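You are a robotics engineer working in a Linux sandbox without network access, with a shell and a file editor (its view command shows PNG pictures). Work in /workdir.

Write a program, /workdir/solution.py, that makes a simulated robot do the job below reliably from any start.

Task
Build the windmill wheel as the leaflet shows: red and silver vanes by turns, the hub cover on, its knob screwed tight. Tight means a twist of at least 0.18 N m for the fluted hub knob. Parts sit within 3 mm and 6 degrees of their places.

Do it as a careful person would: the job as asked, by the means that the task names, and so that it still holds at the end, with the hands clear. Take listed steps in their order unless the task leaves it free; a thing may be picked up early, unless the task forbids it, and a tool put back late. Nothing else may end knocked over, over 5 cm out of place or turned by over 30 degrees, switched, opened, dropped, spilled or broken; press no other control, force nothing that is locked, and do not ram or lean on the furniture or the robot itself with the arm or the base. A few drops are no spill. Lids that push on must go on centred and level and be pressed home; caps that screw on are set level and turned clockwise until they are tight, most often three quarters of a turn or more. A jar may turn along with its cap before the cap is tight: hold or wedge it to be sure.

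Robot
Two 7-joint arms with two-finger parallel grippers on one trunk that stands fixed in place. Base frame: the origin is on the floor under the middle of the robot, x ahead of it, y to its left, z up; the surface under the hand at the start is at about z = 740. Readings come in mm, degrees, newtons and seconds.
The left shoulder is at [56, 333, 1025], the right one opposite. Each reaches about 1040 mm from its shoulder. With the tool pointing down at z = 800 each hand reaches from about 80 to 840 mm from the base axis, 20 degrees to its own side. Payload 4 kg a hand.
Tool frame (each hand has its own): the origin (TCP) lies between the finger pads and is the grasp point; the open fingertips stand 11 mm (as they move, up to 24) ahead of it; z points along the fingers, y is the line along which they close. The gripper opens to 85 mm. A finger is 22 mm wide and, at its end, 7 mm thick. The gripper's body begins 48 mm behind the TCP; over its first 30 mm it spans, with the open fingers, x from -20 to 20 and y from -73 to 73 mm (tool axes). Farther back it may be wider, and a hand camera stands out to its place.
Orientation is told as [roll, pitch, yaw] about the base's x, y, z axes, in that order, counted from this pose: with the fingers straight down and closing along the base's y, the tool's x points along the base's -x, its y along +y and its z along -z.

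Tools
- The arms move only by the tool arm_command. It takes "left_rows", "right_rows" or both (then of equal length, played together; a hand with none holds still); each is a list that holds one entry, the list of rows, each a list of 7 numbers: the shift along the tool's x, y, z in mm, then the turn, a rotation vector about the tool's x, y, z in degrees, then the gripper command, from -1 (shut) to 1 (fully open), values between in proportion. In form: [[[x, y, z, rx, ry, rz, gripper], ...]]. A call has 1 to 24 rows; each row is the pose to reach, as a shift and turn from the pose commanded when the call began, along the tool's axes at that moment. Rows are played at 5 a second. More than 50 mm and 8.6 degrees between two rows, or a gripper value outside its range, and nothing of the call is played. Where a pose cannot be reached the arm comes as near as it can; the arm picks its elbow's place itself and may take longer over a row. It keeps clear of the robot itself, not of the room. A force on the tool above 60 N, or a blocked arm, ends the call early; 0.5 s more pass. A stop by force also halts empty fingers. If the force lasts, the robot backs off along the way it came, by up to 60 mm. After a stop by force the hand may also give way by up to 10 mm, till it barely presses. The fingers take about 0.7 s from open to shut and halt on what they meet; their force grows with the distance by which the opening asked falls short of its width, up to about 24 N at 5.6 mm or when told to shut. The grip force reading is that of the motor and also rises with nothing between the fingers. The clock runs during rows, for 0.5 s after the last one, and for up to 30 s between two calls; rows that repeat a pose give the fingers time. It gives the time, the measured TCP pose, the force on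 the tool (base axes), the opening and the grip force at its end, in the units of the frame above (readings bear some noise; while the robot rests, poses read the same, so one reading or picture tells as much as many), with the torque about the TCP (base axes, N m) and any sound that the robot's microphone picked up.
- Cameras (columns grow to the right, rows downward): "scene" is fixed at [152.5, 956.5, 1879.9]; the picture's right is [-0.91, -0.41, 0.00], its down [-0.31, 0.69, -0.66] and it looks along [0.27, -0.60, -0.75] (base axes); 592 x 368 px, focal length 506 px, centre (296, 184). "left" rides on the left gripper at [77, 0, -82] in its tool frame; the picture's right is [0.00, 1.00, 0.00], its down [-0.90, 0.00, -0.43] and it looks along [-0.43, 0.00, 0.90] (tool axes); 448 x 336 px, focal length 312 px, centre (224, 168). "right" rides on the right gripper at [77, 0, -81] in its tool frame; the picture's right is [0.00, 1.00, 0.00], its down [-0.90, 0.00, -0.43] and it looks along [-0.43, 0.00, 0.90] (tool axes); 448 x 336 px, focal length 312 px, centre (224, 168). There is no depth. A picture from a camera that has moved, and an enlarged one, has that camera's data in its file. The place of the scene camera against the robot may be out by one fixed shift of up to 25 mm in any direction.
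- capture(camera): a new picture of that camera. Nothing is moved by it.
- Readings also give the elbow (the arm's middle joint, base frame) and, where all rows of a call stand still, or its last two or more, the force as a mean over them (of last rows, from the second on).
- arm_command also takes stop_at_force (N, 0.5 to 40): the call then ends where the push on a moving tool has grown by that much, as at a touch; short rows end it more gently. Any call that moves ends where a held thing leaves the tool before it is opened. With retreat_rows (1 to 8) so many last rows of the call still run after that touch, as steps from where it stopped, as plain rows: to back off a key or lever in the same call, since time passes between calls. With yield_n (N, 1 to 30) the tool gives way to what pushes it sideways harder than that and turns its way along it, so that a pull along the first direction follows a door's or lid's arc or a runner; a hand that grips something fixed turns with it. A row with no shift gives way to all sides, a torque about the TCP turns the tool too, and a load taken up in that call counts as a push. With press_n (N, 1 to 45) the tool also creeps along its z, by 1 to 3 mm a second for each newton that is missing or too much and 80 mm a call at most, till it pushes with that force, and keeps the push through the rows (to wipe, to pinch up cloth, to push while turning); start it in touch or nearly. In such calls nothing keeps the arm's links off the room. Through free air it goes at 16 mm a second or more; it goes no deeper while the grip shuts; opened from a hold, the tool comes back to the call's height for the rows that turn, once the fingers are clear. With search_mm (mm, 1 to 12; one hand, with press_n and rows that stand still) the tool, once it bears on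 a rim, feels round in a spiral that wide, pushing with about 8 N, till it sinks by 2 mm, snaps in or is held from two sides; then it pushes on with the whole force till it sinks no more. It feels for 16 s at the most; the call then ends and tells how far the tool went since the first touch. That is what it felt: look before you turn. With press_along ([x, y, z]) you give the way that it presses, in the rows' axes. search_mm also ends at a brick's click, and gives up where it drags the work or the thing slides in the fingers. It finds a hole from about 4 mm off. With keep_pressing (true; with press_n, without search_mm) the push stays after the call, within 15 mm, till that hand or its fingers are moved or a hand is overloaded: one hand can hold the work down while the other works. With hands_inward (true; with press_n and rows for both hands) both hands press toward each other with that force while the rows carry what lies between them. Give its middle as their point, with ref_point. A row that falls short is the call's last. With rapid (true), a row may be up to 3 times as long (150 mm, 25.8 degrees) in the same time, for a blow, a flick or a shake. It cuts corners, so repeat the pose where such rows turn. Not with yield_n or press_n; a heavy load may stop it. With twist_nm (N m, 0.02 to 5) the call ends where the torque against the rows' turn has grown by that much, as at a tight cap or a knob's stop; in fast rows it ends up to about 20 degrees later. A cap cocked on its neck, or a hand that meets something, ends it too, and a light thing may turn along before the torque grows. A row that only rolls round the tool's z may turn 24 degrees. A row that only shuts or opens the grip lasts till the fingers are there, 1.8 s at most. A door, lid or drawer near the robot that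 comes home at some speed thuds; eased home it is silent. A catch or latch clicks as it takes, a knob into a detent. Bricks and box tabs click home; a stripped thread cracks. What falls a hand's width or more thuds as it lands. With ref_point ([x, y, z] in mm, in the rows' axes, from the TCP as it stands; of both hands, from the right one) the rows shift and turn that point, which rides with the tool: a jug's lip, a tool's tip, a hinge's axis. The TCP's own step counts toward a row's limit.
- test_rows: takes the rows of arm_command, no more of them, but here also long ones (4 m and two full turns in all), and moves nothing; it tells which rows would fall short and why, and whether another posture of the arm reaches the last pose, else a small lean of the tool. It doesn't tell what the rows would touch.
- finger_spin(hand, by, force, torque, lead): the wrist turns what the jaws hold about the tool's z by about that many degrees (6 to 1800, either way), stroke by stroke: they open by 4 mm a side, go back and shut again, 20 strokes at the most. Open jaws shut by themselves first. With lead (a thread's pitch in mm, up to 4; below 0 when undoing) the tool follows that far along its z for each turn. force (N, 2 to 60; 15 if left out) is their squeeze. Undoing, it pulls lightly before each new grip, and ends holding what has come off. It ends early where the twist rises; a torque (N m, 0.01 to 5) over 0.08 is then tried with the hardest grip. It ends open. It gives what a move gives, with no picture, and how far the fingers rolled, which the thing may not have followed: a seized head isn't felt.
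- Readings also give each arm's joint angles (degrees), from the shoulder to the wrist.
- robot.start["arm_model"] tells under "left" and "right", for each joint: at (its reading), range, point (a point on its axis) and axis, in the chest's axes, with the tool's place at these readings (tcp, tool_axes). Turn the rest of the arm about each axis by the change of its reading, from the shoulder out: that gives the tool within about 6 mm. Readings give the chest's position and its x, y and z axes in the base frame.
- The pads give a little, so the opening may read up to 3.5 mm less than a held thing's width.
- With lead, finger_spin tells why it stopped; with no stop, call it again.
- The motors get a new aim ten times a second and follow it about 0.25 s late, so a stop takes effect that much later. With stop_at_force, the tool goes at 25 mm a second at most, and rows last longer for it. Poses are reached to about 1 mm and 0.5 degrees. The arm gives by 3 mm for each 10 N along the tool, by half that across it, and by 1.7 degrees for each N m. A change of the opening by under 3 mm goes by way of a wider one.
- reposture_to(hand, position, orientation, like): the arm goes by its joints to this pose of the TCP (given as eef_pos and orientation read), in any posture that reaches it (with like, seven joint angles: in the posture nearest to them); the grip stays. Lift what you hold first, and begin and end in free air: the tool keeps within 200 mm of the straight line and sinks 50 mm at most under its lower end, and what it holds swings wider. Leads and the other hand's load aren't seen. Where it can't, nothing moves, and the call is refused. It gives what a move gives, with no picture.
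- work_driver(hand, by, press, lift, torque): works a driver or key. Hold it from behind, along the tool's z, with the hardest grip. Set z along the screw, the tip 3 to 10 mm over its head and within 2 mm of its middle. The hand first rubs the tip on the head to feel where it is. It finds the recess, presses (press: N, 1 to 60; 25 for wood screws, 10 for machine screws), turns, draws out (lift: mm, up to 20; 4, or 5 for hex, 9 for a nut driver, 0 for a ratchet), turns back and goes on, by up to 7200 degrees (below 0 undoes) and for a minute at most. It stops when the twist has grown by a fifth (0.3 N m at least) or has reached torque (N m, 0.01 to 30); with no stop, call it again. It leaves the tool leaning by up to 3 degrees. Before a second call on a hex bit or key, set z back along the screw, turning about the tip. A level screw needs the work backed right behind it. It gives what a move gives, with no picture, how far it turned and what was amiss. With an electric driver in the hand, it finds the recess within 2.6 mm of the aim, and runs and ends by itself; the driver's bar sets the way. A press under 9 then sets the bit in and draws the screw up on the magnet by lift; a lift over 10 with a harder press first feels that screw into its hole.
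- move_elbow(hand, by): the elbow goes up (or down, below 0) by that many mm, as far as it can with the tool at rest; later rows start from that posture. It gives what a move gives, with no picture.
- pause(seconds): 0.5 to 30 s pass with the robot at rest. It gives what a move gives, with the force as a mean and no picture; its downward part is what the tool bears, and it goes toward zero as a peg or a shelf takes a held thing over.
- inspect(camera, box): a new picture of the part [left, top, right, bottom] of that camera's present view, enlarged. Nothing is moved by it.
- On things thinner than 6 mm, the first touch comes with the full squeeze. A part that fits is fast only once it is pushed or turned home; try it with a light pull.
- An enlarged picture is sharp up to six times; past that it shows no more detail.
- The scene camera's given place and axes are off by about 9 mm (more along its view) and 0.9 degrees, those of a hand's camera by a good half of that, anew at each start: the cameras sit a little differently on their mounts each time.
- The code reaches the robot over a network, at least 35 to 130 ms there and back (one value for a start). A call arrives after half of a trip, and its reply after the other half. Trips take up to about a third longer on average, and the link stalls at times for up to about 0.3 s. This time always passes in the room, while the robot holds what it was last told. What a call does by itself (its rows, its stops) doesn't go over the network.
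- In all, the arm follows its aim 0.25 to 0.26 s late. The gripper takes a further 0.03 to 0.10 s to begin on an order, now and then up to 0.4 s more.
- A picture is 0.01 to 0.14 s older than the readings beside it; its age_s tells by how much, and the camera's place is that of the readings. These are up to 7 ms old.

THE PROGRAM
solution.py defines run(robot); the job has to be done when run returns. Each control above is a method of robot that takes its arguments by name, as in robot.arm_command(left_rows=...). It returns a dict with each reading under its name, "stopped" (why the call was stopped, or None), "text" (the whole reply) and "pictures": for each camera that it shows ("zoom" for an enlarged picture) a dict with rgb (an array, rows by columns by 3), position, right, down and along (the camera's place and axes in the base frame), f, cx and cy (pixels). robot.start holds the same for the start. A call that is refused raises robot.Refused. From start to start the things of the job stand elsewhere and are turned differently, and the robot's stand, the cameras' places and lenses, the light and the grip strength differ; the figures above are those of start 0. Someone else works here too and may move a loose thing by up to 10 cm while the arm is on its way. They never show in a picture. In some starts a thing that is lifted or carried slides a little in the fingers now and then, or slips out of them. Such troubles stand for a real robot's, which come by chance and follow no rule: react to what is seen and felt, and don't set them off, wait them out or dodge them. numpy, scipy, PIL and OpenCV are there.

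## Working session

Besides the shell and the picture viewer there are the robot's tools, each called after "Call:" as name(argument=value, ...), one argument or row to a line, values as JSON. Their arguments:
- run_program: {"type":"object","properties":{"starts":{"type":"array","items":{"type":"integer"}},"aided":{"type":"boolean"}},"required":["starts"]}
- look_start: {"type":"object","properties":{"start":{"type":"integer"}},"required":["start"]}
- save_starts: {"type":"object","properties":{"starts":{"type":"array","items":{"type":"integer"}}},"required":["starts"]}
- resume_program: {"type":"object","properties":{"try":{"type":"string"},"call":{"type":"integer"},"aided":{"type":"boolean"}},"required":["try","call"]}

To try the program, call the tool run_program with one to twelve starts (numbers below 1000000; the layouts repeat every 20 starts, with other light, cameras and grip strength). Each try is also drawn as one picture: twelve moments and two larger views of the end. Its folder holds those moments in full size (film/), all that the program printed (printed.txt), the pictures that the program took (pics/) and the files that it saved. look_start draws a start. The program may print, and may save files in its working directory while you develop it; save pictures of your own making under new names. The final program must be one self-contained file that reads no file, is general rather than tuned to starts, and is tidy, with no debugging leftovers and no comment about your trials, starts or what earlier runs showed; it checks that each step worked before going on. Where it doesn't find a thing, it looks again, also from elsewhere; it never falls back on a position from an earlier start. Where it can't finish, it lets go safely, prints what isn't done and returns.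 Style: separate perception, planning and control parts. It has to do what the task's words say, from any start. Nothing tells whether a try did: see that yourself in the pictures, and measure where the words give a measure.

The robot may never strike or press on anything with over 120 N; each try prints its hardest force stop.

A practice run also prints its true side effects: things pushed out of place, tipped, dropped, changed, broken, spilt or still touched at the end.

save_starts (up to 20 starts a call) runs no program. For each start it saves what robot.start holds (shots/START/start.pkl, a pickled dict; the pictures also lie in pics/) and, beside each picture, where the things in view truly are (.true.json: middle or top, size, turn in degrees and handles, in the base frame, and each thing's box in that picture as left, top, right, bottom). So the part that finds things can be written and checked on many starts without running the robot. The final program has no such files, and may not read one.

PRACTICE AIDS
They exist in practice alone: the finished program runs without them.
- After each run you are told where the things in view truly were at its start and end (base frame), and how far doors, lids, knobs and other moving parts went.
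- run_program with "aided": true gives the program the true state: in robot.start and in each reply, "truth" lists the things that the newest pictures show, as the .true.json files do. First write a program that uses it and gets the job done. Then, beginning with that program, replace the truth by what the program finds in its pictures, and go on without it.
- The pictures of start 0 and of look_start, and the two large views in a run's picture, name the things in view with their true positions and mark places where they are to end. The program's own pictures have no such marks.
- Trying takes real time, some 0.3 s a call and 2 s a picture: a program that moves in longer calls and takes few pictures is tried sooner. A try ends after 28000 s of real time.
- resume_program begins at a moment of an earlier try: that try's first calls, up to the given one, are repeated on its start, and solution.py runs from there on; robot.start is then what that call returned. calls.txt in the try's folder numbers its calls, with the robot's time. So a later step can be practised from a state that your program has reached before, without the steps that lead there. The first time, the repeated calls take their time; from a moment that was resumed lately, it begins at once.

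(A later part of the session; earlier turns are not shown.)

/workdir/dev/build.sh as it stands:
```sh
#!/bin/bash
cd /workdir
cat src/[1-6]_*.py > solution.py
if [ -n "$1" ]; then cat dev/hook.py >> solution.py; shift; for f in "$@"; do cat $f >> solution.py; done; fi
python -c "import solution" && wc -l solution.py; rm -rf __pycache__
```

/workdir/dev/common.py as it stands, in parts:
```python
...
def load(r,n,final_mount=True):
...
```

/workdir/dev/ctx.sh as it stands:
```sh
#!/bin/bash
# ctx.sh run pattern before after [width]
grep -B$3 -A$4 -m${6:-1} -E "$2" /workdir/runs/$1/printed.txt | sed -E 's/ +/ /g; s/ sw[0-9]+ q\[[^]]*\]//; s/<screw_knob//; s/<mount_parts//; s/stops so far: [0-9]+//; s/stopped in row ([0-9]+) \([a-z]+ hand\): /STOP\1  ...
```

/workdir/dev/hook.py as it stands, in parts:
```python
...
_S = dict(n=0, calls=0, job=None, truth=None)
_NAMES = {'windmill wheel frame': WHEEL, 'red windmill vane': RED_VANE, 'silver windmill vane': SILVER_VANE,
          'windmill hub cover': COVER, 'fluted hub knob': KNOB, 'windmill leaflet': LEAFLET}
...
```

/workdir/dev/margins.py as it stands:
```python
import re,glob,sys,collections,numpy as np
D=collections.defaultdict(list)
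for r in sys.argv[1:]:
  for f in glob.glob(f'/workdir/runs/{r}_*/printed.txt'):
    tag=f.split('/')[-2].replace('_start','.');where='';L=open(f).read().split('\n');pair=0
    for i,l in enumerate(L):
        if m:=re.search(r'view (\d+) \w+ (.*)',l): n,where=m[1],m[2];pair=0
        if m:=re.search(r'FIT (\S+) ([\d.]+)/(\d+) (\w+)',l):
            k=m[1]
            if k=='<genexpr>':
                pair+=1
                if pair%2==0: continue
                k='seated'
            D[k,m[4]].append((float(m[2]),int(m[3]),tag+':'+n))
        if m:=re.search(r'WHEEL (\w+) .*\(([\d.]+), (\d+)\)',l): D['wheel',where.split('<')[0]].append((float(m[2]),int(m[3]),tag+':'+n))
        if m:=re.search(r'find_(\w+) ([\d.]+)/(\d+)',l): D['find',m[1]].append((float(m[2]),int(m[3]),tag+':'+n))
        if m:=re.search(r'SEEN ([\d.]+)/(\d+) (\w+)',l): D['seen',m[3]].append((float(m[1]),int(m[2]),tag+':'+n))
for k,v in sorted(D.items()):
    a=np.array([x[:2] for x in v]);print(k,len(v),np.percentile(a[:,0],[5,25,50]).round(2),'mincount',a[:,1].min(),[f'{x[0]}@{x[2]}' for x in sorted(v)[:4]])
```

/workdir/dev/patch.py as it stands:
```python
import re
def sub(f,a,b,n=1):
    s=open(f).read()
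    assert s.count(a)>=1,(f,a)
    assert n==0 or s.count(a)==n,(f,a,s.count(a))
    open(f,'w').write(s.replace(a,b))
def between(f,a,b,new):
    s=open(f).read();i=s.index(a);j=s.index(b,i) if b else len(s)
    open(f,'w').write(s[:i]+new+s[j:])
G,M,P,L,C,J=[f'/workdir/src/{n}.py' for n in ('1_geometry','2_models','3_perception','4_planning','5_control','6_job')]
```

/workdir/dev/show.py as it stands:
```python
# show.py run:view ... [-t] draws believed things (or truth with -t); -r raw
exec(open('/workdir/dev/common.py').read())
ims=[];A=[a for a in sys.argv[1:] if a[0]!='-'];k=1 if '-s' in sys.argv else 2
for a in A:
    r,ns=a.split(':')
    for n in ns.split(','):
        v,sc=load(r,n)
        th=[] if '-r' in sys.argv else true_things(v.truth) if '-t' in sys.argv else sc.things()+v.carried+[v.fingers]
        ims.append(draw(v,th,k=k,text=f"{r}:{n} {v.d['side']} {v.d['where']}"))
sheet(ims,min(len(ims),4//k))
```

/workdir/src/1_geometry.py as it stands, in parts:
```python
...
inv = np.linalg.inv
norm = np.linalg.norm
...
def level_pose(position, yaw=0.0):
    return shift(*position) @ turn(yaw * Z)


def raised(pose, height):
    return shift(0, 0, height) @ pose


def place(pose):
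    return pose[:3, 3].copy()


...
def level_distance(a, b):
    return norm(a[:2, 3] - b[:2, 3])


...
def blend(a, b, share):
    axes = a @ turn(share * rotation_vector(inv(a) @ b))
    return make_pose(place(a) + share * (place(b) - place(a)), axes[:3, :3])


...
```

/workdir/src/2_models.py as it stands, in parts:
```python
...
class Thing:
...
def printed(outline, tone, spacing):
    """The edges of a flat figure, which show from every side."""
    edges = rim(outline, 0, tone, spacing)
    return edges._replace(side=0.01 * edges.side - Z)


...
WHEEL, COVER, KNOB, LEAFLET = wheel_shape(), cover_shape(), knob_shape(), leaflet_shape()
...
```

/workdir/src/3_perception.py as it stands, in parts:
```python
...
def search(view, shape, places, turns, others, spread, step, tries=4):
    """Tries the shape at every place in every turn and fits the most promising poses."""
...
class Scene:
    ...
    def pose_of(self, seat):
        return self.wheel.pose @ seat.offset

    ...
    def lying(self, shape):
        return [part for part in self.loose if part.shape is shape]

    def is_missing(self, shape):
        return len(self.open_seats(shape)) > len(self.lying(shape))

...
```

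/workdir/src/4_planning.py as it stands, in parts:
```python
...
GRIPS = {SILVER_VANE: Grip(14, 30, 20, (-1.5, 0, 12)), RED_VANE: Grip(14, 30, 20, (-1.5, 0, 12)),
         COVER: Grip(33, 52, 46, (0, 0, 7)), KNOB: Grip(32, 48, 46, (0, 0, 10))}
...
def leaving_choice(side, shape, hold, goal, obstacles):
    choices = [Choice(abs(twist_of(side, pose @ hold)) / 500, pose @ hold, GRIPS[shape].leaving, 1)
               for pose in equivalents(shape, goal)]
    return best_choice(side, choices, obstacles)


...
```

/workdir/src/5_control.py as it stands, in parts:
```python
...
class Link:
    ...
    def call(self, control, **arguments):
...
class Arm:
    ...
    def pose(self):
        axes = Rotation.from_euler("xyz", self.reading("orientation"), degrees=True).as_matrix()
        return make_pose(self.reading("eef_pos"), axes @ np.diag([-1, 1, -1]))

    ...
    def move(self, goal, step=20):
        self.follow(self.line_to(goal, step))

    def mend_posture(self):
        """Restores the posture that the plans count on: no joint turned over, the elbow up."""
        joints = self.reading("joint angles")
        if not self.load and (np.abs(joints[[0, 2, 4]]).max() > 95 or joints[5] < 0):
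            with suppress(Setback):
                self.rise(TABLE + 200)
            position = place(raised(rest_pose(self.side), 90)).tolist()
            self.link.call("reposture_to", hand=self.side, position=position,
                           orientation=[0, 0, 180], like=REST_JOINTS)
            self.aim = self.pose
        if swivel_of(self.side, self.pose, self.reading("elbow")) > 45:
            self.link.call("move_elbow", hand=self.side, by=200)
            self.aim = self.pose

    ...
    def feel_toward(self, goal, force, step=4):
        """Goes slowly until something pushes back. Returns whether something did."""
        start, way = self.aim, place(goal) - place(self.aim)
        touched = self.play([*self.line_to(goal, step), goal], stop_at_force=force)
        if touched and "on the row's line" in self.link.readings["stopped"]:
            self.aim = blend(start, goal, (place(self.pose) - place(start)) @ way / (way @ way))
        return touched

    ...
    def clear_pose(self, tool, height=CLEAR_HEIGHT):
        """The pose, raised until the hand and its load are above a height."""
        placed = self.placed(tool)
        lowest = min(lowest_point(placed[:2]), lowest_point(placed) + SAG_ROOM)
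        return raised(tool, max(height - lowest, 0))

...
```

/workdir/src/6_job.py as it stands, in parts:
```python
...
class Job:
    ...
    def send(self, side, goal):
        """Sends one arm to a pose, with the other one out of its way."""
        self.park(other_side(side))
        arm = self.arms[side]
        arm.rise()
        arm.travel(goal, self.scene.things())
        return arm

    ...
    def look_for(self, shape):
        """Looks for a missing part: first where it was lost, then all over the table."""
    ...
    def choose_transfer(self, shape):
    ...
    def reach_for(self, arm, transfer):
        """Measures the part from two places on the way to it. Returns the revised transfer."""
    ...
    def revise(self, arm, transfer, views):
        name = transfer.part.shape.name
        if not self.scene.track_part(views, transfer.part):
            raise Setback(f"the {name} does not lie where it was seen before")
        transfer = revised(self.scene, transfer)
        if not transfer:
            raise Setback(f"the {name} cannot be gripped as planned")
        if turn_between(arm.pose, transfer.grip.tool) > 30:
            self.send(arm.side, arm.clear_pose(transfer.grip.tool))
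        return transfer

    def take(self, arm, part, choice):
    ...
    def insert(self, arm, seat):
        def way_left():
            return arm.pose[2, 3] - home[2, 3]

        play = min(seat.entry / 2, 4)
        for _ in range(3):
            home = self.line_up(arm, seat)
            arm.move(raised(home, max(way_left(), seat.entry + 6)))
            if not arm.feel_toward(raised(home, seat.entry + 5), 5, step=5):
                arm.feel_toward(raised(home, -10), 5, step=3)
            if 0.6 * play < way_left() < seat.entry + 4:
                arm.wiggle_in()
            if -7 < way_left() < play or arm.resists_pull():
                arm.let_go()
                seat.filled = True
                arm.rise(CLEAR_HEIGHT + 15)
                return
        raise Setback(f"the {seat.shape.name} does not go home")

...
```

```bash
cd /workdir; dev/build.sh; for d in runs/030_*; do echo "$(basename $d | cut -c10-): $(grep -E "Setback|Not done|is built|Traceback|TWIST" $d/printed.txt | sed -E 's/ +/ /g; s/Setback: the//; s/The windmill wheel is built.*/OK/; s/does not lie where it was seen before/moved/' | tr '\n' ';')"; done; python dev/margins.py 030 | grep -E "track_part|wheel|measure" | cut -c1-150; grep -h "FIT track_part 0.[0-5]" runs/030_*/printed.txt | cut -c1-100
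```

```text
1997 solution.py
2008:  TWIST 0.364;OK;
2010:  red vane moved; TWIST 0.383;OK;
2011:  silver vane has left the left hand; TWIST 0.378;OK;
2012:  red vane has left the left hand; TWIST 0.363;OK;
2013: Setback: a knob does not sit right; TWIST 0.402;OK;
2014:  TWIST 0.404;OK;
2015:  TWIST 0.407;OK;
2016:  TWIST 0.403;OK;
2017:  TWIST 0.382;OK;
2018:  hub cover moved; TWIST 0.381;OK;
2019:  TWIST 0.386;OK;
('find', 'wheel') 99 [0.84 0.86 0.87] mincount 295.0 ['0.82@030.2012:8', '0.83@030.2016:7', '0.83@030.2012:9', '0.84@030.2008:3']
('measure_load', 'hub') 11 [0.85 0.88 0.9 ] mincount 54.0 ['0.84@030.2017:49', '0.86@030.2008:49', '0.87@030.2010:51', '0.88@030.2014:48']
('measure_load', 'knob') 12 [0.76 0.79 0.92] mincount 34.0 ['0.75@030.2017:53', '0.76@030.2008:53', '0.77@030.2019:52', '0.8@030.2018:55']
('measure_load', 'red') 44 [0.73 0.78 0.8 ] mincount 50.0 ['0.63@030.2017:44', '0.71@030.2019:35', '0.73@030.2016:36', '0.73@030.2019:31']
('measure_load', 'silver') 45 [0.7  0.75 0.79] mincount 52.0 ['0.68@030.2014:23', '0.68@030.2017:16', '0.7@030.2015:27', '0.71@030.2010:19']
('track_part', 'hub') 24 [0.68 0.8  0.88] mincount 76.0 ['0.02@030.2018:47', '0.68@030.2014:47', '0.68@030.2008:48', '0.74@030.2018:50']
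('track_part', 'knob') 24 [0.73 0.84 0.91] mincount 48.0 ['0.72@030.2008:52', '0.73@030.2019:51', '0.76@030.2015:51', '0.8@030.2017:52']
('track_part', 'red') 92 [0.83 0.87 0.89] mincount 75.0 ['0.01@030.2010:34', '0.76@030.2015:42', '0.82@030.2016:35', '0.82@030.2018:42']
('track_part', 'silver') 90 [0.74 0.8  0.85] mincount 76.0 ['0.71@030.2018:26', '0.71@030.2016:27', '0.72@030.2018:14', '0.73@030.2015:18']
('wheel', 'look_at_load') 112 [0.77 0.81 0.84] mincount 61.0 ['0.74@030.2018:39', '0.76@030.2012:47', '0.76@030.2015:52', '0.77@030.2019:43']
('wheel', 'screw_knob') 11 [0.36 0.74 0.8 ] mincount 96.0 ['0.35@030.2013:66', '0.36@030.2011:62', '0.71@030.2012:61', '0.78@030.2008:58']
('wheel', 'view_from') 153 [0.69 0.74 0.79] mincount 101.0 ['0.64@030.2012:48', '0.65@030.2012:62', '0.67@030.2012:53', '0.67@030.2016:45']
('wheel', 'wheel_now') 33 [0.79 0.81 0.83] mincount 105.0 ['0.77@030.2019:54', '0.79@030.2008:56', '0.79@030.2010:58', '0.79@030.2012:58']
      FIT track_part 0.01/90 red vane [433.8 164.4 743.8] yaw 5.0 tilt 2.5
      FIT track_part 0.02/78 hub cover [ 627.5 -258.3  744.2] yaw 5.9 tilt 0.2
```

View /workdir/runs/030_start2013/film.png

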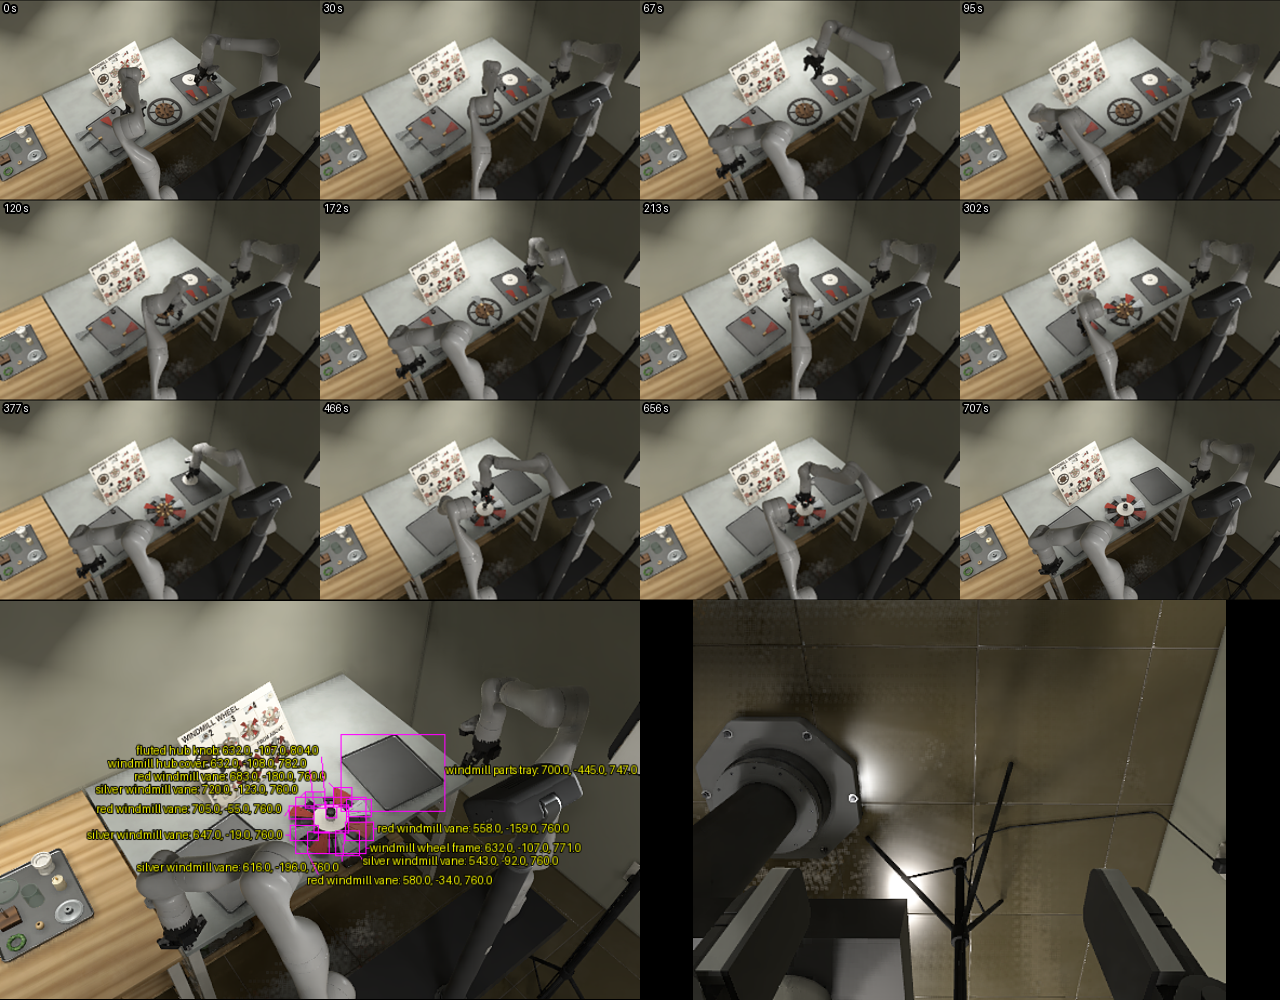

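```bash
cd /workdir && dev/ctx.sh 030_start2013 "a knob does not sit right" 36 22 150 | grep -v "travel<park\|WHEEL True"; python dev/show.py 30.2013:52,53,54,58,59,66
```

```text
[215] 406s l feel_toward<take<carry_out n8 [826.9 187.9 780. ] f-12 l23 w48.3 F[ 0.1 0.1 -0.9] T0.0
[216] 407s l set_opening<take<carry_out n1 [827. 187.9 780.2] f-12 l23 w30.8 F[-0.5 -0.1 0. ] T0.0
[217] 409s l move<rise<take n7 [827.4 188.8 852.5] f-12 l23 w30.8 F[ 0.8 0.1 -0.3] T-0.01
[218] 411s l weigh_load<is_caught<take n6 [827.5 188.7 852.5] f-12 l23 w30.8 F[-0.3 -0.3 -0.5] T0.02
 WEIGHT 0.16 knob
[219] 414s l travel<send<line_up n10 [ 629.6 -102.2 852.6] f-53 l24 w30.8 F[ 0. -0.5 -0.4] T0.03
[220] view 53 left look_at_load<line_up<insert
 FIT measure_load 0.96/35 knob [ 632.8 -107.1 813.6] yaw -52.7 tilt 2.0
 HOME [ 630.53 -100.48 838.16]
[221] 415s l move<insert<carry_out n2 [631.3 -99.4 852.8] f-52 l22 w30.8 F[ 1. -0.6 0.4] T-0.02
[222] 416s l feel_toward<insert<carry_out n3 [631.7 -99.7 846.4] f-52 l22 w30.8 F[-0.2 0.2 0.3] T0.03
[223] 418s l feel_toward<insert<carry_out n8 [633.2 -99.7 839.3] f-52 l22 w30.8 F[-0.6 -0.5 1. ] T0.02 STOP6 FORCE
[224] 419s l set_opening<let_go<insert n1 [632.3 -99. 839.4] f-52 l22 w45.8 F[0.3 0.1 0.4] T-0.02
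[225] 420s l move<rise<insert n3 [633.1 -99.5 852.1] f-52 l22 w45.8 F[0.4 0.3 0.1] T0.03
[226] 421s l travel<send<view_from n3 [606.3 -72. 874.3] f-52 l22 w84.9 F[ 0.4 -0.1 0.4] T0.0
[227] view 54 left carry_out
 FIT <genexpr> 0.80/48 knob [ 638.3 -100.9 799.2] yaw -6.7 tilt 0.0
 FIT <genexpr> 0.78/48 knob [ 640. -101. 802.2] yaw -6.6 tilt 5.1
[229] 430s r travel<send<view_from n15 [ 620. -138.7 993.9] f90 l26 w85.3 F[-0.2 0.9 0.5] T0.01
[230] view 55 right view_from<overhead_views<wheel_views
 FIT <genexpr> 0.89/48 knob [ 640.1 -101. 799.2] yaw -7.0 tilt 0.2
 FIT <genexpr> 0.98/48 knob [ 638.1 -103.1 799.4] yaw -7.1 tilt 9.3
[231] 432s r travel<send<view_from n3 [620.3 -67.4 993. ] f90 l26 w85.3 F[-0.3 -0.1 -0.3] T0.0
[232] view 56 right view_from<overhead_views<wheel_views
 FIT <genexpr> 0.86/48 knob [ 640.3 -101.4 799. ] yaw -5.3 tilt 0.2
 FIT <genexpr> 0.98/48 knob [ 637.9 -104.7 800.4] yaw -7.4 tilt 13.1
[233] 434s r travel<send<view_from n5 [ 618.3 -209.4 993.2] f90 l26 w85.3 F[-0.6 -0.1 -0.5] T-0.01
[234] view 57 right view_from<overhead_views<wheel_views
 FIT <genexpr> 0.93/48 knob [ 640.2 -101.1 799. ] yaw -8.3 tilt 0.2
 FIT <genexpr> 0.95/52 knob [ 636.5 -103.1 798. ] yaw -7.6 tilt 15.7
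Setback: a knob does not sit right
[235] 436s r travel<send<view_from n3 [ 635.3 -137.1 1013.4] f90 l26 w85.3 F[ 0.3 0.1 -0.7] T0.01
[236] view 58 right view_from<overhead_views<look_for
 FIT <genexpr> 0.91/48 knob [ 640.2 -101. 799.2] yaw -7.0 tilt 0.0
 FIT <genexpr> 0.94/48 knob [ 640.5 -101.2 804.8] yaw -6.3 tilt 0.9
 SEEN 0.92/48 knob [ 640.3 -100.9 800.2] yaw -6.2 tilt 0.4
 SEEN 0.89/48 knob [ 641.7 -103.1 804.5] yaw -6.3 tilt 6.6
[237] 440s r travel<send<view_from n9 [ 649.8 -137.4 887.3] f39 l0 w85.3 F[ 0.2 -0.7 -0.3] T0.02
[238] view 59 right reach_for
 FIT track_part 0.97/48 knob [ 636.3 -104.2 800.4] yaw -7.5 tilt 16.2
[239] 442s r move<reach_for<carry_out n4 [641.5 -99.1 866.6] f39 l4 w64.4 F[-0.5 0.5 -0.2] T-0.01
[240] view 60 right reach_for<carry_out
 FIT track_part 0.87/48 knob [ 636.1 -104.3 801.1] yaw -7.8 tilt 17.2
[241] 444s r move<take<carry_out n2 [642.9 -99.5 859. ] f38 l5 w48.4 F[-0.5 0. 0.8] T-0.02
[242] 446s r feel_toward<take<carry_out n7 [ 642.7 -100.5 834.8] f38 l5 w48.4 F[-0.2 -0.3 -0.4] T-0.01
[243] 447s r set_opening<take<carry_out n1 [ 642.7 -100.5 835. ] f38 l5 w31.8 F[0.2 0.4 0.7] T0.01
[244] 448s r move<rise<take n3 [642.3 -99.7 850.3] f38 l5 w31.8 F[-0.7 -0.6 -1.1] T-0.01
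[245] 450s r weigh_load<is_caught<take n6 [642.4 -99.7 850.5] f38 l5 w31.8 F[ 0.2 -0.5 0. ] T0.01
 WEIGHT 0.37 knob
[246] 451s r travel<send<line_up n4 [ 633.3 -106. 848.9] f38 l12 w31.8 F[ 0.2 -0.6 -0.9] T-0.04
[247] view 61 right look_at_load<line_up<insert
 FIT measure_load 0.93/38 knob [ 635. -104.7 814. ] yaw -7.9 tilt 1.6
```

View /workdir/v/a.png

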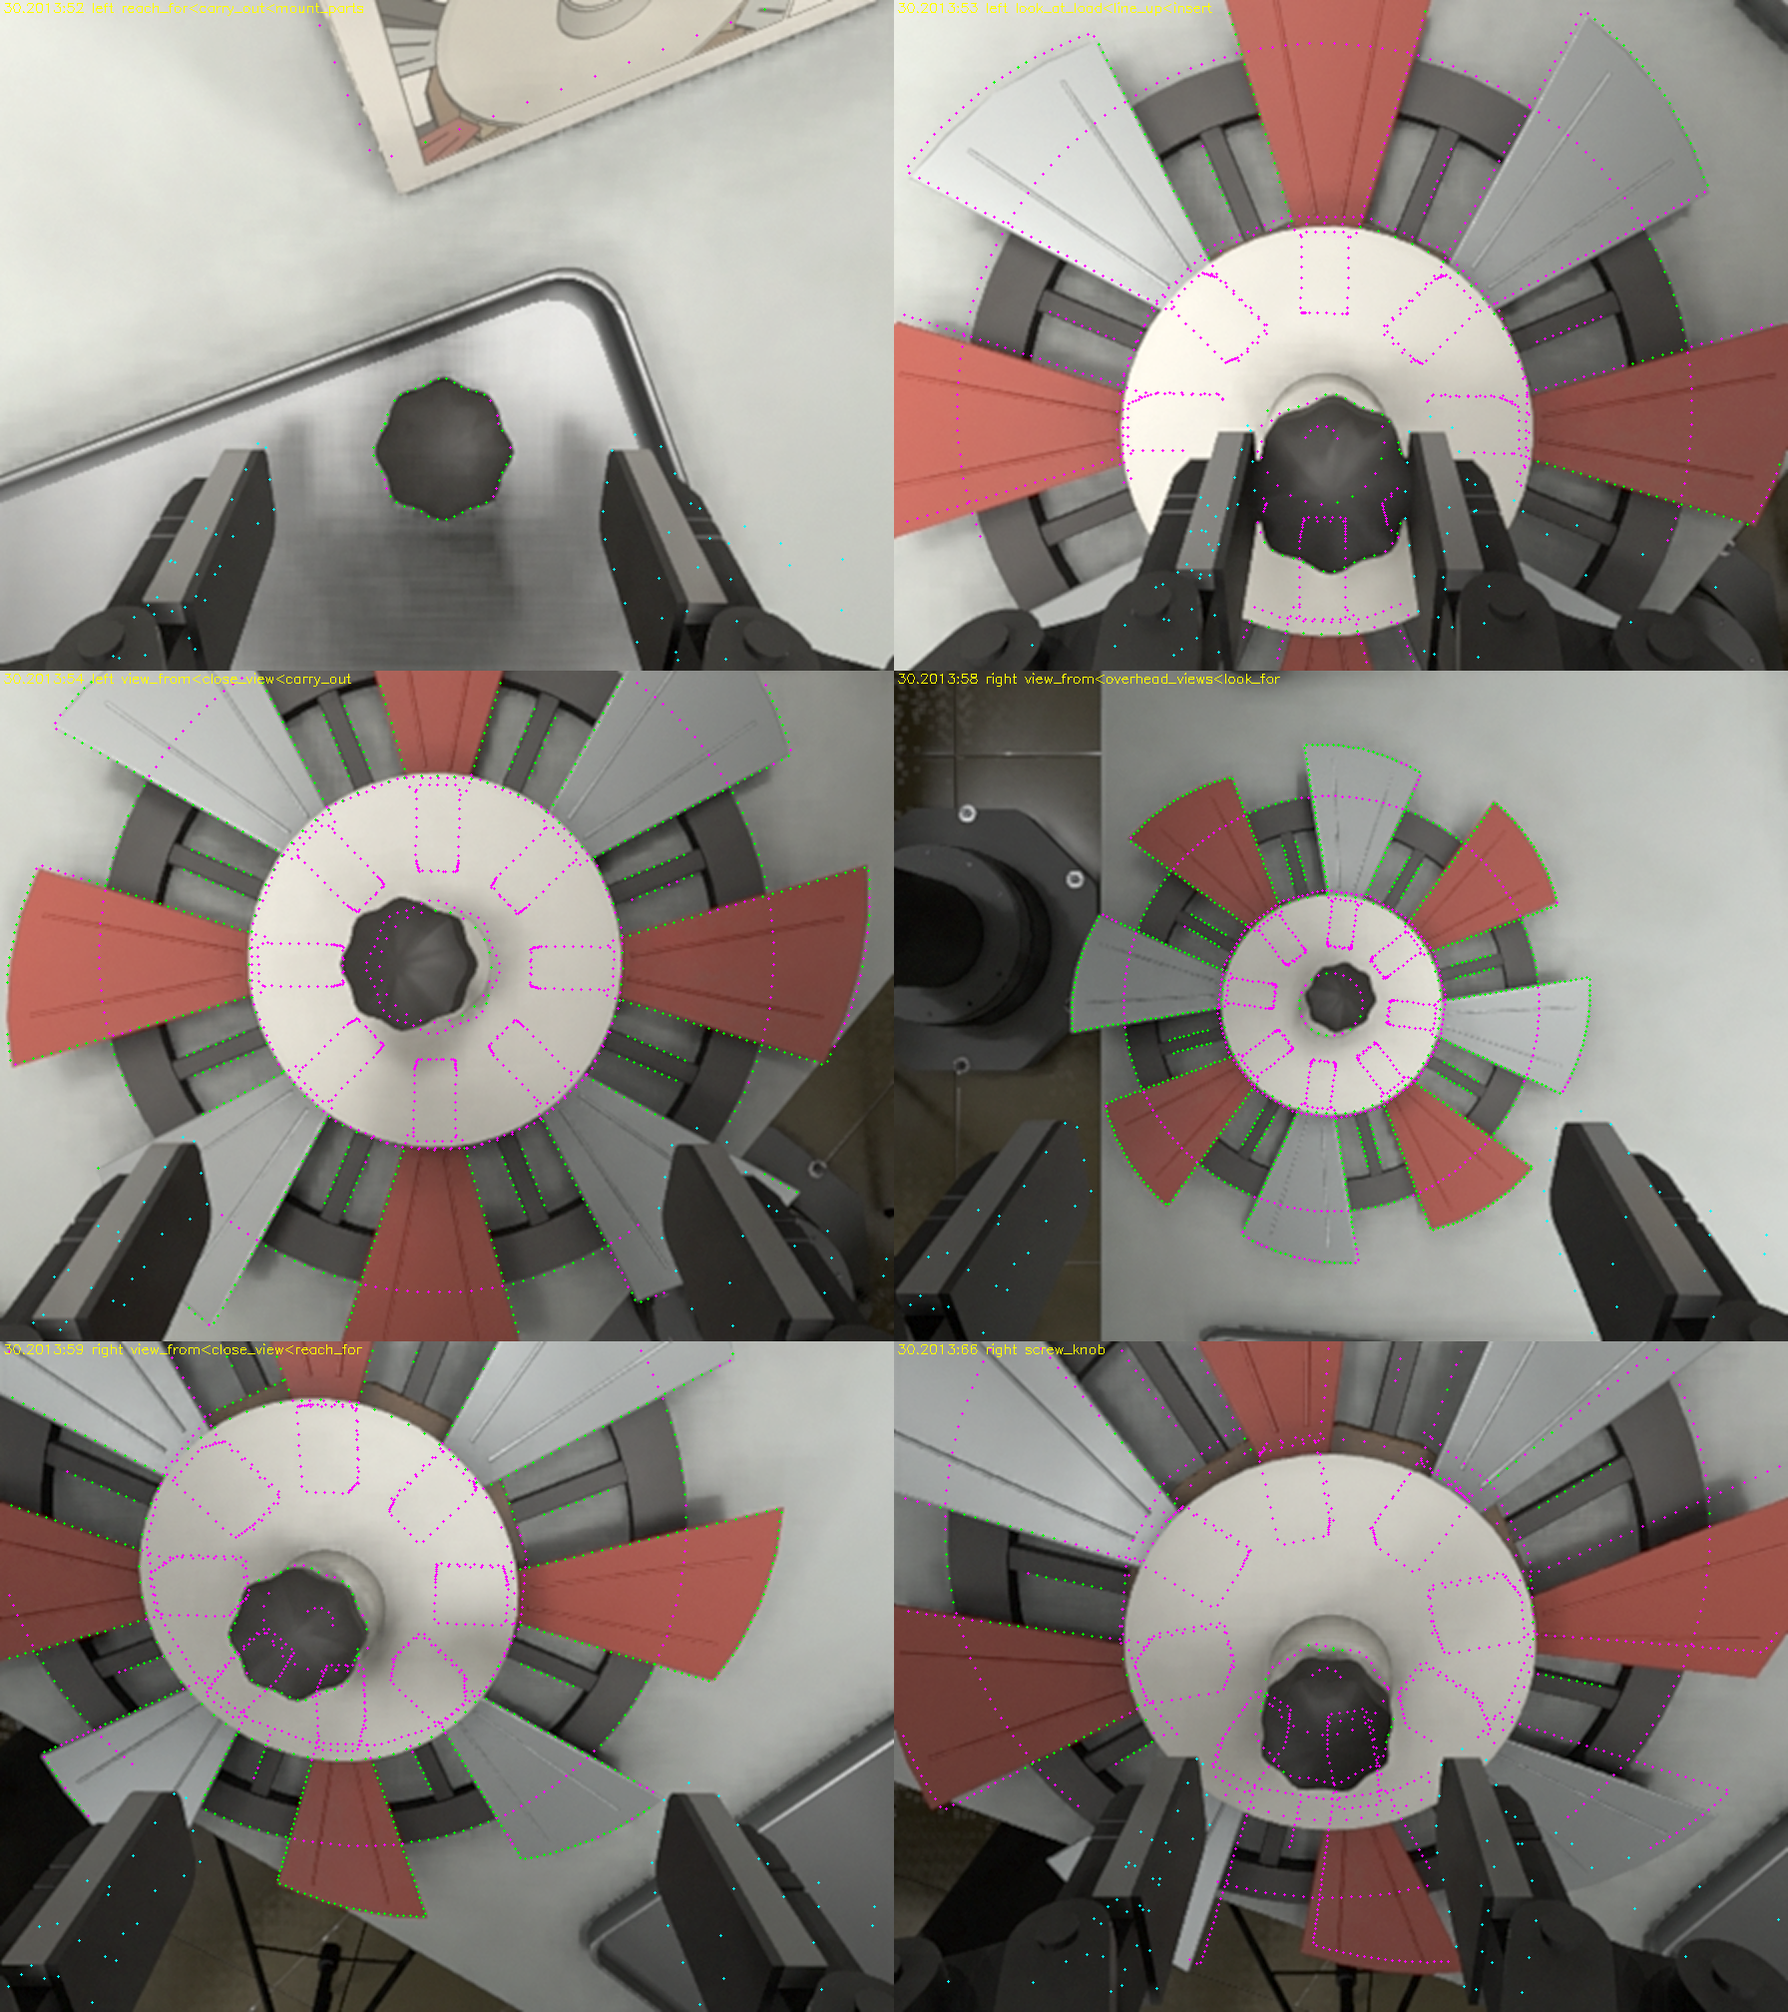

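```bash
cd /workdir && cat > dev/home_err.py <<'E'
import re,glob,sys,collections,numpy as np
np.set_printoptions(precision=2,suppress=True,linewidth=170)
R=collections.defaultdict(list)
def vec(s): return np.array(s.split(),float)
for r in sys.argv[1:]:
  for f in glob.glob(f'/workdir/runs/{r}_*/printed.txt'):
    L=open(f).read().split('\n');kind=None
    for i,l in enumerate(L):
        if m:=re.search(r'FIT measure_load \S+ (\w+)',l): kind={'red':'vane','silver':'vane'}.get(m[1],m[1])
        if m:=re.search(r'HOME \[(.*)\]',l):
            h=vec(m[1]);ps=[re.search(r' n\d+ \[([^]]*)\] f\S+ l(\d+)',x) for x in L[i+1:i+5]]
            if all(ps) and 'feel_toward' in L[i+3]:
                R[kind].append(([vec(p[1])-h for p in ps],int(ps[0][2]),'wiggle' in L[i+4],f.split('/')[-2]+L[i+1][:5]))
for k,v in R.items():
    E=np.array([x[0] for x in v]);n=np.linalg.norm(E[:,:,:2],axis=2)
    print(k,len(v),'wiggles',sum(x[2] for x in v));print(np.percentile(n,[50,90,98,100],axis=0).T[:3])
    print(' corr hover->stop',np.sum(E[:,1,:2]*E[:,2,:2])/np.sum(E[:,1,:2]**2),'resid',np.percentile(np.linalg.norm((E[:,2]-E[:,1])[:,:2],axis=1),[50,90,98,100]),'z',np.percentile(E[:,2,2],[0,10,50,90,100]))
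    for j in np.argsort(-n[:,2])[:5]: print('  ',v[j][3],v[j][1],v[j][2],E[j,1],E[j,2])
E
python dev/home_err.py 024 025 027 030
```

```text
vane 288 wiggles 173
[[0.69 1.34 1.83 2.32]
 [0.75 1.95 3.36 5.32]
 [0.67 1.79 2.91 4.47]]
 corr hover->stop 0.6445488813743003 resid [0.73 1.4  1.78 2.64] z [-3.32 -0.47  4.47  7.06 11.87]
   030_start2017[66]  1 True [ 4.33  1.3  12.06] [4.13 1.7  9.66]
   027_start1102[123] 2 True [ 5.24  0.91 12.35] [4.14 0.01 8.65]
   030_start2017[125] 0 True [-2.92 -1.19 12.6 ] [-3.12 -1.59  8.1 ]
   027_start816[44]  1 True [-0.17 -4.11 13.06] [-0.17 -3.21  8.46]
   027_start1102[202] 1 True [ 1.4  -2.43 12.48] [ 1.7  -2.43  9.18]
hub 36 wiggles 28
[[0.66 1.65 1.88 1.95]
 [0.71 1.63 1.99 2.35]
 [0.77 2.26 3.02 3.23]]
 corr hover->stop 0.9360269560359809 resid [0.79 1.61 1.87 2.15] z [-0.58  0.37 18.13 30.93 31.55]
   030_start2017[203] 0 True [-2.21 -0.8  36.85] [-2.61 -1.9  31.55]
   030_start2016[203] 0 True [ 0.89  1.18 32.95] [ 2.59  1.38 31.25]
   030_start2008[201] 0 True [ 1.27 -1.32 36.15] [ 0.47 -2.72 31.45]
   024_start105[203] 12 True [ 0.03 -0.69 36.38] [ 0.93 -2.19 31.38]
   027_start407[207] 0 True [-1.63 -0.73 35.71] [-2.13  0.07 18.51]
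knob 35 wiggles 11
[[0.84 1.48 1.61 1.77]
 [0.67 1.49 2.   2.06]
 [0.7  2.08 2.8  2.83]]
 corr hover->stop 0.9065677123762355 resid [0.61 1.38 1.6  1.82] z [-2.85 -1.76 -0.64  2.7   3.16]
   024_start118[225] 0 True [-2.02  0.41  8.56] [-2.82  0.21  3.16]
   030_start2013[221] 22 False [1.17 0.78 8.24] [2.67 0.78 1.14]
   024_start111[232] 37 True [ 0.32 -0.43  9.87] [ 0.62 -2.23  2.77]
   030_start2019[221] 2 True [ 1.26 -1.51  8.97] [ 1.36 -1.61  2.97]
   030_start2016[223] 14 True [ 0.75 -0.71  8.81] [ 0.35 -2.01  1.91]
```

```bash
cd /workdir && cat >> dev/home_err.py <<'E'
print(sorted((round(float(x[0][2][2]),1),round(float(np.linalg.norm(x[0][2][:2])),1),round(float(x[0][3][2]),1) if x[2] else '') for x in R['knob']))
E
python dev/home_err.py 024 025 027 030 | tail -1; dev/ctx.sh 030_start2017 '^\[66\]' 1 9 210 | cut -c1-210
```

```text
[(-2.9, 0.3, ''), (-2.3, 0.7, ''), (-2.2, 0.7, ''), (-1.8, 0.2, ''), (-1.7, 0.5, ''), (-1.7, 0.7, ''), (-1.6, 1.0, ''), (-1.4, 0.1, ''), (-1.3, 0.3, ''), (-1.2, 0.1, ''), (-1.2, 0.7, ''), (-1.1, 0.6, ''), (-1.0, 0.3, ''), (-1.0, 0.9, ''), (-0.7, 0.3, ''), (-0.7, 0.4, ''), (-0.7, 0.4, ''), (-0.6, 0.8, ''), (-0.6, 0.9, ''), (-0.4, 1.0, ''), (-0.1, 0.6, ''), (-0.1, 0.6, ''), (0.1, 0.5, ''), (1.1, 2.8, ''), (1.6, 1.8, -0.1), (1.9, 1.9, -2.1), (1.9, 2.0, -2.2), (2.4, 0.5, -1.6), (2.5, 1.2, -3.9), (2.5, 1.8, -2.3), (2.6, 1.0, -0.7), (2.8, 2.3, 3.4), (3.0, 1.2, -1.9), (3.0, 2.1, -2.5), (3.2, 2.8, -1.7)]
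 HOME [665.07 -24.3 782.04]
[66] 157s r move<insert<carry_out n2 [665.2 -24. 861.5] f-1 l1 w13.9 F[-0.4 0.4 -0.7] T0.0
[67] 161s r feel_toward<insert<carry_out n15 [669.4 -23. 794.1] f-1 l1 w13.9 F[-0.9 -0.1 -0.4] T-0.02
[68] 162s r feel_toward<insert<carry_out n9 [669.2 -22.6 791.7] f-1 l1 w13.9 F[0.4 0. 0.5] T0.0 STOP4 FORCE
[69] 169s r press<wiggle_in<insert n10 [663.3 -23.9 784.1] f-2 l0 w13.9 F[0. 0.3 1.1] T-0.01 the right tool went since the first touch: [-6.3, -1.5, -7.5] STOP10 it sank and bears again, or is held from two sid
[70] 170s r set_opening<let_go<insert n1 [663.3 -23.9 783.9] f-2 l0 w19.8 F[ 0. 0.3 -0.1] T-0.01
[71] 172s r move<rise<insert n7 [664.4 -23.1 850.7] f-2 l0 w19.8 F[ 0.6 0.9 -0.8] T0.0
[72] 173s r travel<send<view_from n2 [694.9 -23.3 838.5] f-2 l0 w85.0 F[ 0.6 0.5 -0.3] T-0.02
[73] view 21 right carry_out
 WHEEL True [618.5 -22.2 740. ] yaw -1.7 tilt 0.0 (0.75, 273)
 FIT <genexpr> 0.82/116 silver vane [663.5 -23.3 747.7] yaw -1.6 tilt 0.3
```

```bash
cd /workdir && python - <<'E'
exec(open('/workdir/dev/patch.py').read())
sub(C,'''    def mend_posture(self):''','''    def centre_on(self, goal):
        """Corrects what the hand, in free air, is off to the side of a pose."""
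        if level_distance(self.pose, goal) > 1.2:
            self.aim = blend(self.aim, self.pose, 0.8)
            self.move(goal)

    def mend_posture(self):''')
sub(J,'''            if not arm.feel_toward(raised(home, seat.entry + 5), 5, step=5):
''','''            if not arm.feel_toward(hover := raised(home, seat.entry + 5), 5, step=5):
                arm.centre_on(hover)
''')
sub(J,'0.6 * play < way_left()','0.3 * play < way_left()')
E
cp -r src bak/s8
cat > dev/x_knobdrop.py <<'E'

_rng = np.random.default_rng(); _SHAPE = globals().get('_SHAPE', KNOB); _N = globals().get('_N', 8)
def _truth(arm):
    T = arm.link.robot.capture(camera='scene')['truth'] + arm.link.robot.capture(camera=arm.side)['truth']
    return sorted({(tuple(t['centre']), t['tilt'], t['yaw']) for t in T if _NAMES.get(t['name']) is _SHAPE})
def _drop(job):
    sc = job.scene; seat = sc.seats[-1]
    if seat.filled: seat.filled = False; sc.loose.append(Thing(_SHAPE, sc.pose_of(seat)))
    if sc.is_missing(_SHAPE): job.look_for(_SHAPE)
    t = job.choose_transfer(_SHAPE); arm = job.arms[t.side]
    t = job.reach_for(arm, t); job.take(arm, t.part, t.grip)
    spot = _S['home'] + _rng.uniform(-25, 25, 3) * (1, 1, 0)
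    ch = leaving_choice(arm.side, _SHAPE, inv(arm.load.pose), level_pose(spot), [])
    if ch.tool is None:
        ch = leaving_choice(arm.side, _SHAPE, inv(arm.load.pose), level_pose((540, *spot[1:])), [])
    job.send(arm.side, arm.clear_pose(ch.tool))
    g = (GRIPS[_SHAPE].width + 6) / 42.5 - 1
    v = _rng.normal(0, 4, 3) * (1, 1, 0); w = _rng.normal(0, _TILT, 3) * (1, 1, 0)
    rows = [[*(v * i).tolist(), *np.clip(w * i / 4, -5 * i, 5 * i).tolist(), g if i >= 3 else -1] for i in range(1, 6)]
    arm.link.call('arm_command', **{arm.side + '_rows': [rows]}); arm.link.call('pause', seconds=1.5); arm.aim = arm.pose
    print('      LANDED', _truth(arm)); arm.load = None; arm.opening = 60; job.hint = place(arm.pose)
_TILT = globals().get('_TILT', 8)
_steps = Job.steps
def _only(job):
    job.scene.seats = [s for s in job.scene.seats if s.shape is _SHAPE]; _S['home'] = place(job.scene.lying(_SHAPE)[0].pose)
Job.steps = lambda job: [*_steps(job)[:4], ('only', partial(_only, job)),
    *[('drop', partial(_drop, job)), ('mount', partial(job.mount_parts, 1)), ('p', lambda: print('      MOUNTED', _truth(job.arms['left'])))] * _N]
TRIES = 5
E
dev/build.sh dev dev/x_knobdrop.py
```

```text
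2100 solution.py
```

Call:
run_program(
  starts=[44,45,46,47],
  aided=true,
)

```text
start 44: the program ran to its end; ended at 270 s after 148 calls; force stops 0; side effects: none; picture: runs/031_start44/film.png
truly, at the start (base frame, mm): windmill wheel frame middle [579.0, 61.0, 771.0], turned -16.0 degrees; silver windmill vane middle [529.0, 535.0, 756.0], turned 92.0 degrees; red windmill vane middle [526.0, 332.0, 756.0], turned -6.0 degrees; silver windmill vane middle [535.0, 415.0, 756.0], turned -6.0 degrees; red windmill vane middle [585.0, -157.0, 756.0], turned 3.0 degrees; silver windmill vane middle [691.0, 482.0, 756.0], turned -6.0 degrees; red windmill vane middle [682.0, 399.0, 756.0], turned -6.0 degrees; silver windmill vane middle [536.0, -363.0, 756.0], turned 8.0 degrees; red windmill vane middle [524.0, -280.0, 756.0], turned 8.0 degrees; windmill hub cover middle [687.0, -280.0, 754.0], turned 132.0 degrees; fluted hub knob middle [644.0, 311.0, 756.0], turned -117.0 degrees; windmill vane tray middle [613.0, 407.0, 747.0], turned -96.0 degrees; windmill parts tray middle [602.0, -269.0, 747.0], turned -82.0 degrees
truly, at the end (base frame, mm): windmill wheel frame middle [579.0, 61.0, 771.0], turned -16.0 degrees; silver windmill vane middle [529.0, 535.0, 756.0], turned 92.0 degrees; red windmill vane middle [526.0, 332.0, 756.0], turned -6.0 degrees; silver windmill vane middle [535.0, 415.0, 756.0], turned -6.0 degrees; red windmill vane middle [585.0, -157.0, 756.0], turned 3.0 degrees; silver windmill vane middle [691.0, 482.0, 756.0], turned -6.0 degrees; red windmill vane middle [682.0, 399.0, 756.0], turned -6.0 degrees; silver windmill vane middle [536.0, -363.0, 756.0], turned 8.0 degrees; red windmill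 vane middle [524.0, -280.0, 756.0], turned 8.0 degrees; windmill hub cover middle [687.0, -280.0, 754.0], turned 132.0 degrees; fluted hub knob middle [700.0, 284.0, 760.0], turned -16.0 degrees; windmill vane tray middle [613.0, 406.0, 747.0], turned -96.0 degrees; windmill parts tray middle [602.0, -269.0, 747.0], turned -82.0 degrees
                                                                                                                                                                                                                                                                                                                                                                                                                                                                                                                                                                                                                                                                                                                                                                                                                                                                                                                                                                                                                                                                                                                                                                                                                                                                                                                                                                                                                                                                                                                                                                                                                                                                                                                                                                                                                                                                                                                                                                                                                                                                                                                                            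                                                                                                                                                                                                                                                                                                                                                                                                                                       
cpu 59 views 57

start 45: the program ran to its end; ended at 318 s after 179 calls; force stops 0; side effects: none; picture: runs/031_start45/film.png
truly, at the start (base frame, mm): windmill wheel frame middle [609.0, -26.0, 771.0], turned 105.0 degrees; silver windmill vane middle [520.0, 482.0, 752.0], turned 138.0 degrees; red windmill vane middle [590.0, 206.0, 756.0], turned 7.0 degrees; silver windmill vane middle [580.0, 289.0, 756.0], turned 7.0 degrees; red windmill vane middle [606.0, -273.0, 756.0], turned -14.0 degrees; silver windmill vane middle [716.0, 389.0, 756.0], turned 7.0 degrees; red windmill vane middle [726.0, 306.0, 756.0], turned 7.0 degrees; silver windmill vane middle [544.0, -478.0, 756.0], turned 56.0 degrees; red windmill vane middle [586.0, -354.0, 756.0], turned -14.0 degrees; windmill hub cover middle [744.0, -363.0, 754.0], turned 65.0 degrees; fluted hub knob middle [699.0, 191.0, 756.0], turned 124.0 degrees; windmill vane tray middle [658.0, 298.0, 747.0], turned -83.0 degrees
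truly, at the end (base frame, mm): windmill wheel frame middle [609.0, -26.0, 771.0], turned 105.0 degrees; silver windmill vane middle [520.0, 482.0, 752.0], turned 138.0 degrees; silver windmill vane middle [580.0, 289.0, 756.0], turned 7.0 degrees; red windmill vane middle [606.0, -273.0, 756.0], turned -14.0 degrees; silver windmill vane middle [716.0, 389.0, 756.0], turned 7.0 degrees; red windmill vane middle [726.0, 306.0, 756.0], turned 7.0 degrees; silver windmill vane middle [544.0, -478.0, 756.0], turned 56.0 degrees; red windmill vane middle [586.0, -354.0, 756.0], turned -14.0 degrees; windmill hub cover middle [744.0, -363.0, 754.0], turned 65.0 degrees; fluted hub knob middle [696.0, 252.0, 759.0], turned 159.0 degrees; windmill parts tray middle [662.0, -373.0, 747.0], turned -104.0 degrees; windmill vane tray middle [658.0, 298.0, 747.0], turned -83.0 degrees
                                                                                                                                                                                                                                                                                                                                                                                                                                                                                                                                                                                                                                                                                                                                                                                                                                                                                                                                                                                                                                                                                                                                                                                                                                                                                                                                                                                                                                                                                                                                                                      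                                                                                                                                                                                                                                                                                                                                                                                                                                                                                                                                                                                                                                                                                                                                                                                                                                                                                                                                                                                                             
cpu 80 views 77

start 46: the program ran to its end; ended at 144 s after 84 calls; force stops 0; side effects: none; picture: runs/031_start46/film.png
truly, at the start (base frame, mm): windmill wheel frame middle [603.0, 10.0, 771.0], turned -88.0 degrees; silver windmill vane middle [552.0, 464.0, 756.0], turned 2.0 degrees; red windmill vane middle [557.0, 297.0, 756.0], turned 2.0 degrees; silver windmill vane middle [554.0, 381.0, 756.0], turned 2.0 degrees; red windmill vane middle [459.0, -208.0, 756.0], turned 171.0 degrees; silver windmill vane middle [698.0, 469.0, 756.0], turned 2.0 degrees; red windmill vane middle [708.0, 352.0, 756.0], turned -58.0 degrees; silver windmill vane middle [502.0, -413.0, 756.0], turned -4.0 degrees; red windmill vane middle [509.0, -329.0, 756.0], turned -4.0 degrees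; windmill hub cover middle [668.0, -297.0, 754.0], turned -156.0 degrees; fluted hub knob middle [566.0, 190.0, 752.0], turned 75.0 degrees; windmill vane tray middle [632.0, 383.0, 747.0], turned -88.0 degrees; windmill parts tray middle [587.0, -335.0, 747.0], turned -94.0 degrees
truly, at the end (base frame, mm): windmill wheel frame middle [603.0, 8.0, 771.0], turned -88.0 degrees; silver windmill vane middle [552.0, 464.0, 756.0], turned 2.0 degrees; red windmill vane middle [557.0, 297.0, 756.0], turned 2.0 degrees; silver windmill vane middle [554.0, 381.0, 756.0], turned 2.0 degrees; red windmill vane middle [459.0, -208.0, 756.0], turned 171.0 degrees; silver windmill vane middle [698.0, 469.0, 756.0], turned 2.0 degrees; red windmill vane middle [708.0, 352.0, 756.0], turned -58.0 degrees; silver windmill vane middle [502.0, -413.0, 756.0], turned -4.0 degrees; red windmill vane middle [509.0, -329.0, 756.0], turned -4.0 degrees; windmill hub cover middle [668.0, -297.0, 754.0], turned -156.0 degrees; fluted hub knob middle [603.0, 8.0, 811.0], turned 92.0 degrees; windmill parts tray middle [587.0, -335.0, 747.0], turned -94.0 degrees; windmill leaflet middle [921.0, -14.0, 873.0], turned -101.0 degrees; windmill vane tray middle [632.0, 383.0, 747.0], turned -88.0 degrees
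                                                                                                                                                                                                                                                                                                                                                                                                                                                                                                                                                                                                                                                                                                                                                                                                                                                                                                                                                                                                                                                                                                                                                                                                                                                                                                                                                                                                                                                                                                                                                                                                                                                                                                                                                                                                                                                                                                                                                                                                                                                                                                                                                                                                                                                                                                                                                                                                                                                                                                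                                                                                   
cpu 18 views 23

start 47: the program ran to its end; ended at 142 s after 89 calls; force stops 0; side effects: none; picture: runs/031_start47/film.png
truly, at the start (base frame, mm): windmill wheel frame middle [588.0, 35.0, 771.0], turned 101.0 degrees; silver windmill vane middle [530.0, 476.0, 756.0], turned 60.0 degrees; red windmill vane middle [539.0, 244.0, 756.0], turned 6.0 degrees; silver windmill vane middle [517.0, 335.0, 756.0], turned 0.0 degrees; red windmill vane middle [500.0, -182.0, 756.0], turned 0.0 degrees; silver windmill vane middle [664.0, 419.0, 756.0], turned 0.0 degrees; red windmill vane middle [664.0, 335.0, 756.0], turned 0.0 degrees; silver windmill vane middle [558.0, -392.0, 756.0], turned 70.0 degrees; red windmill vane middle [500.0, -266.0, 756.0], turned 0.0 degrees; windmill hub cover middle [664.0, -224.0, 754.0], turned 80.0 degrees; fluted hub knob middle [797.0, 237.0, 752.0], turned 89.0 degrees; windmill vane tray middle [595.0, 335.0, 747.0], turned -90.0 degrees; windmill parts tray middle [578.0, -266.0, 747.0], turned -90.0 degrees
truly, at the end (base frame, mm): windmill wheel frame middle [589.0, 36.0, 771.0], turned 101.0 degrees; silver windmill vane middle [530.0, 476.0, 756.0], turned 60.0 degrees; red windmill vane middle [539.0, 244.0, 756.0], turned 6.0 degrees; silver windmill vane middle [517.0, 335.0, 756.0], turned 0.0 degrees; red windmill vane middle [500.0, -182.0, 756.0], turned 0.0 degrees; silver windmill vane middle [664.0, 419.0, 756.0], turned 0.0 degrees; red windmill vane middle [664.0, 335.0, 756.0], turned 0.0 degrees; red windmill vane middle [500.0, -266.0, 756.0], turned 0.0 degrees; windmill hub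 cover middle [664.0, -224.0, 754.0], turned 80.0 degrees; fluted hub knob middle [589.0, 36.0, 811.0], turned 56.0 degrees; windmill leaflet middle [876.0, -86.0, 873.0], turned -94.0 degrees; windmill vane tray middle [595.0, 335.0, 747.0], turned -90.0 degrees; windmill parts tray middle [578.0, -266.0, 747.0], turned -90.0 degrees
                                                                                                                                                                                                                                                                                                                                                                                                                                                                                                                                                                                                                                                                                                                                                                                                                                                                                                                                                                                                                                                                                                                                                                                                                                                                                                                                                                                                                                                                                                                                                                                                                                                                                                                                                                                                                                                                                                                                                                                                                                                                                                                                               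                                                                                                                                                                                                                                                                                                                                                                                                                                    
cpu 18 views 26
```

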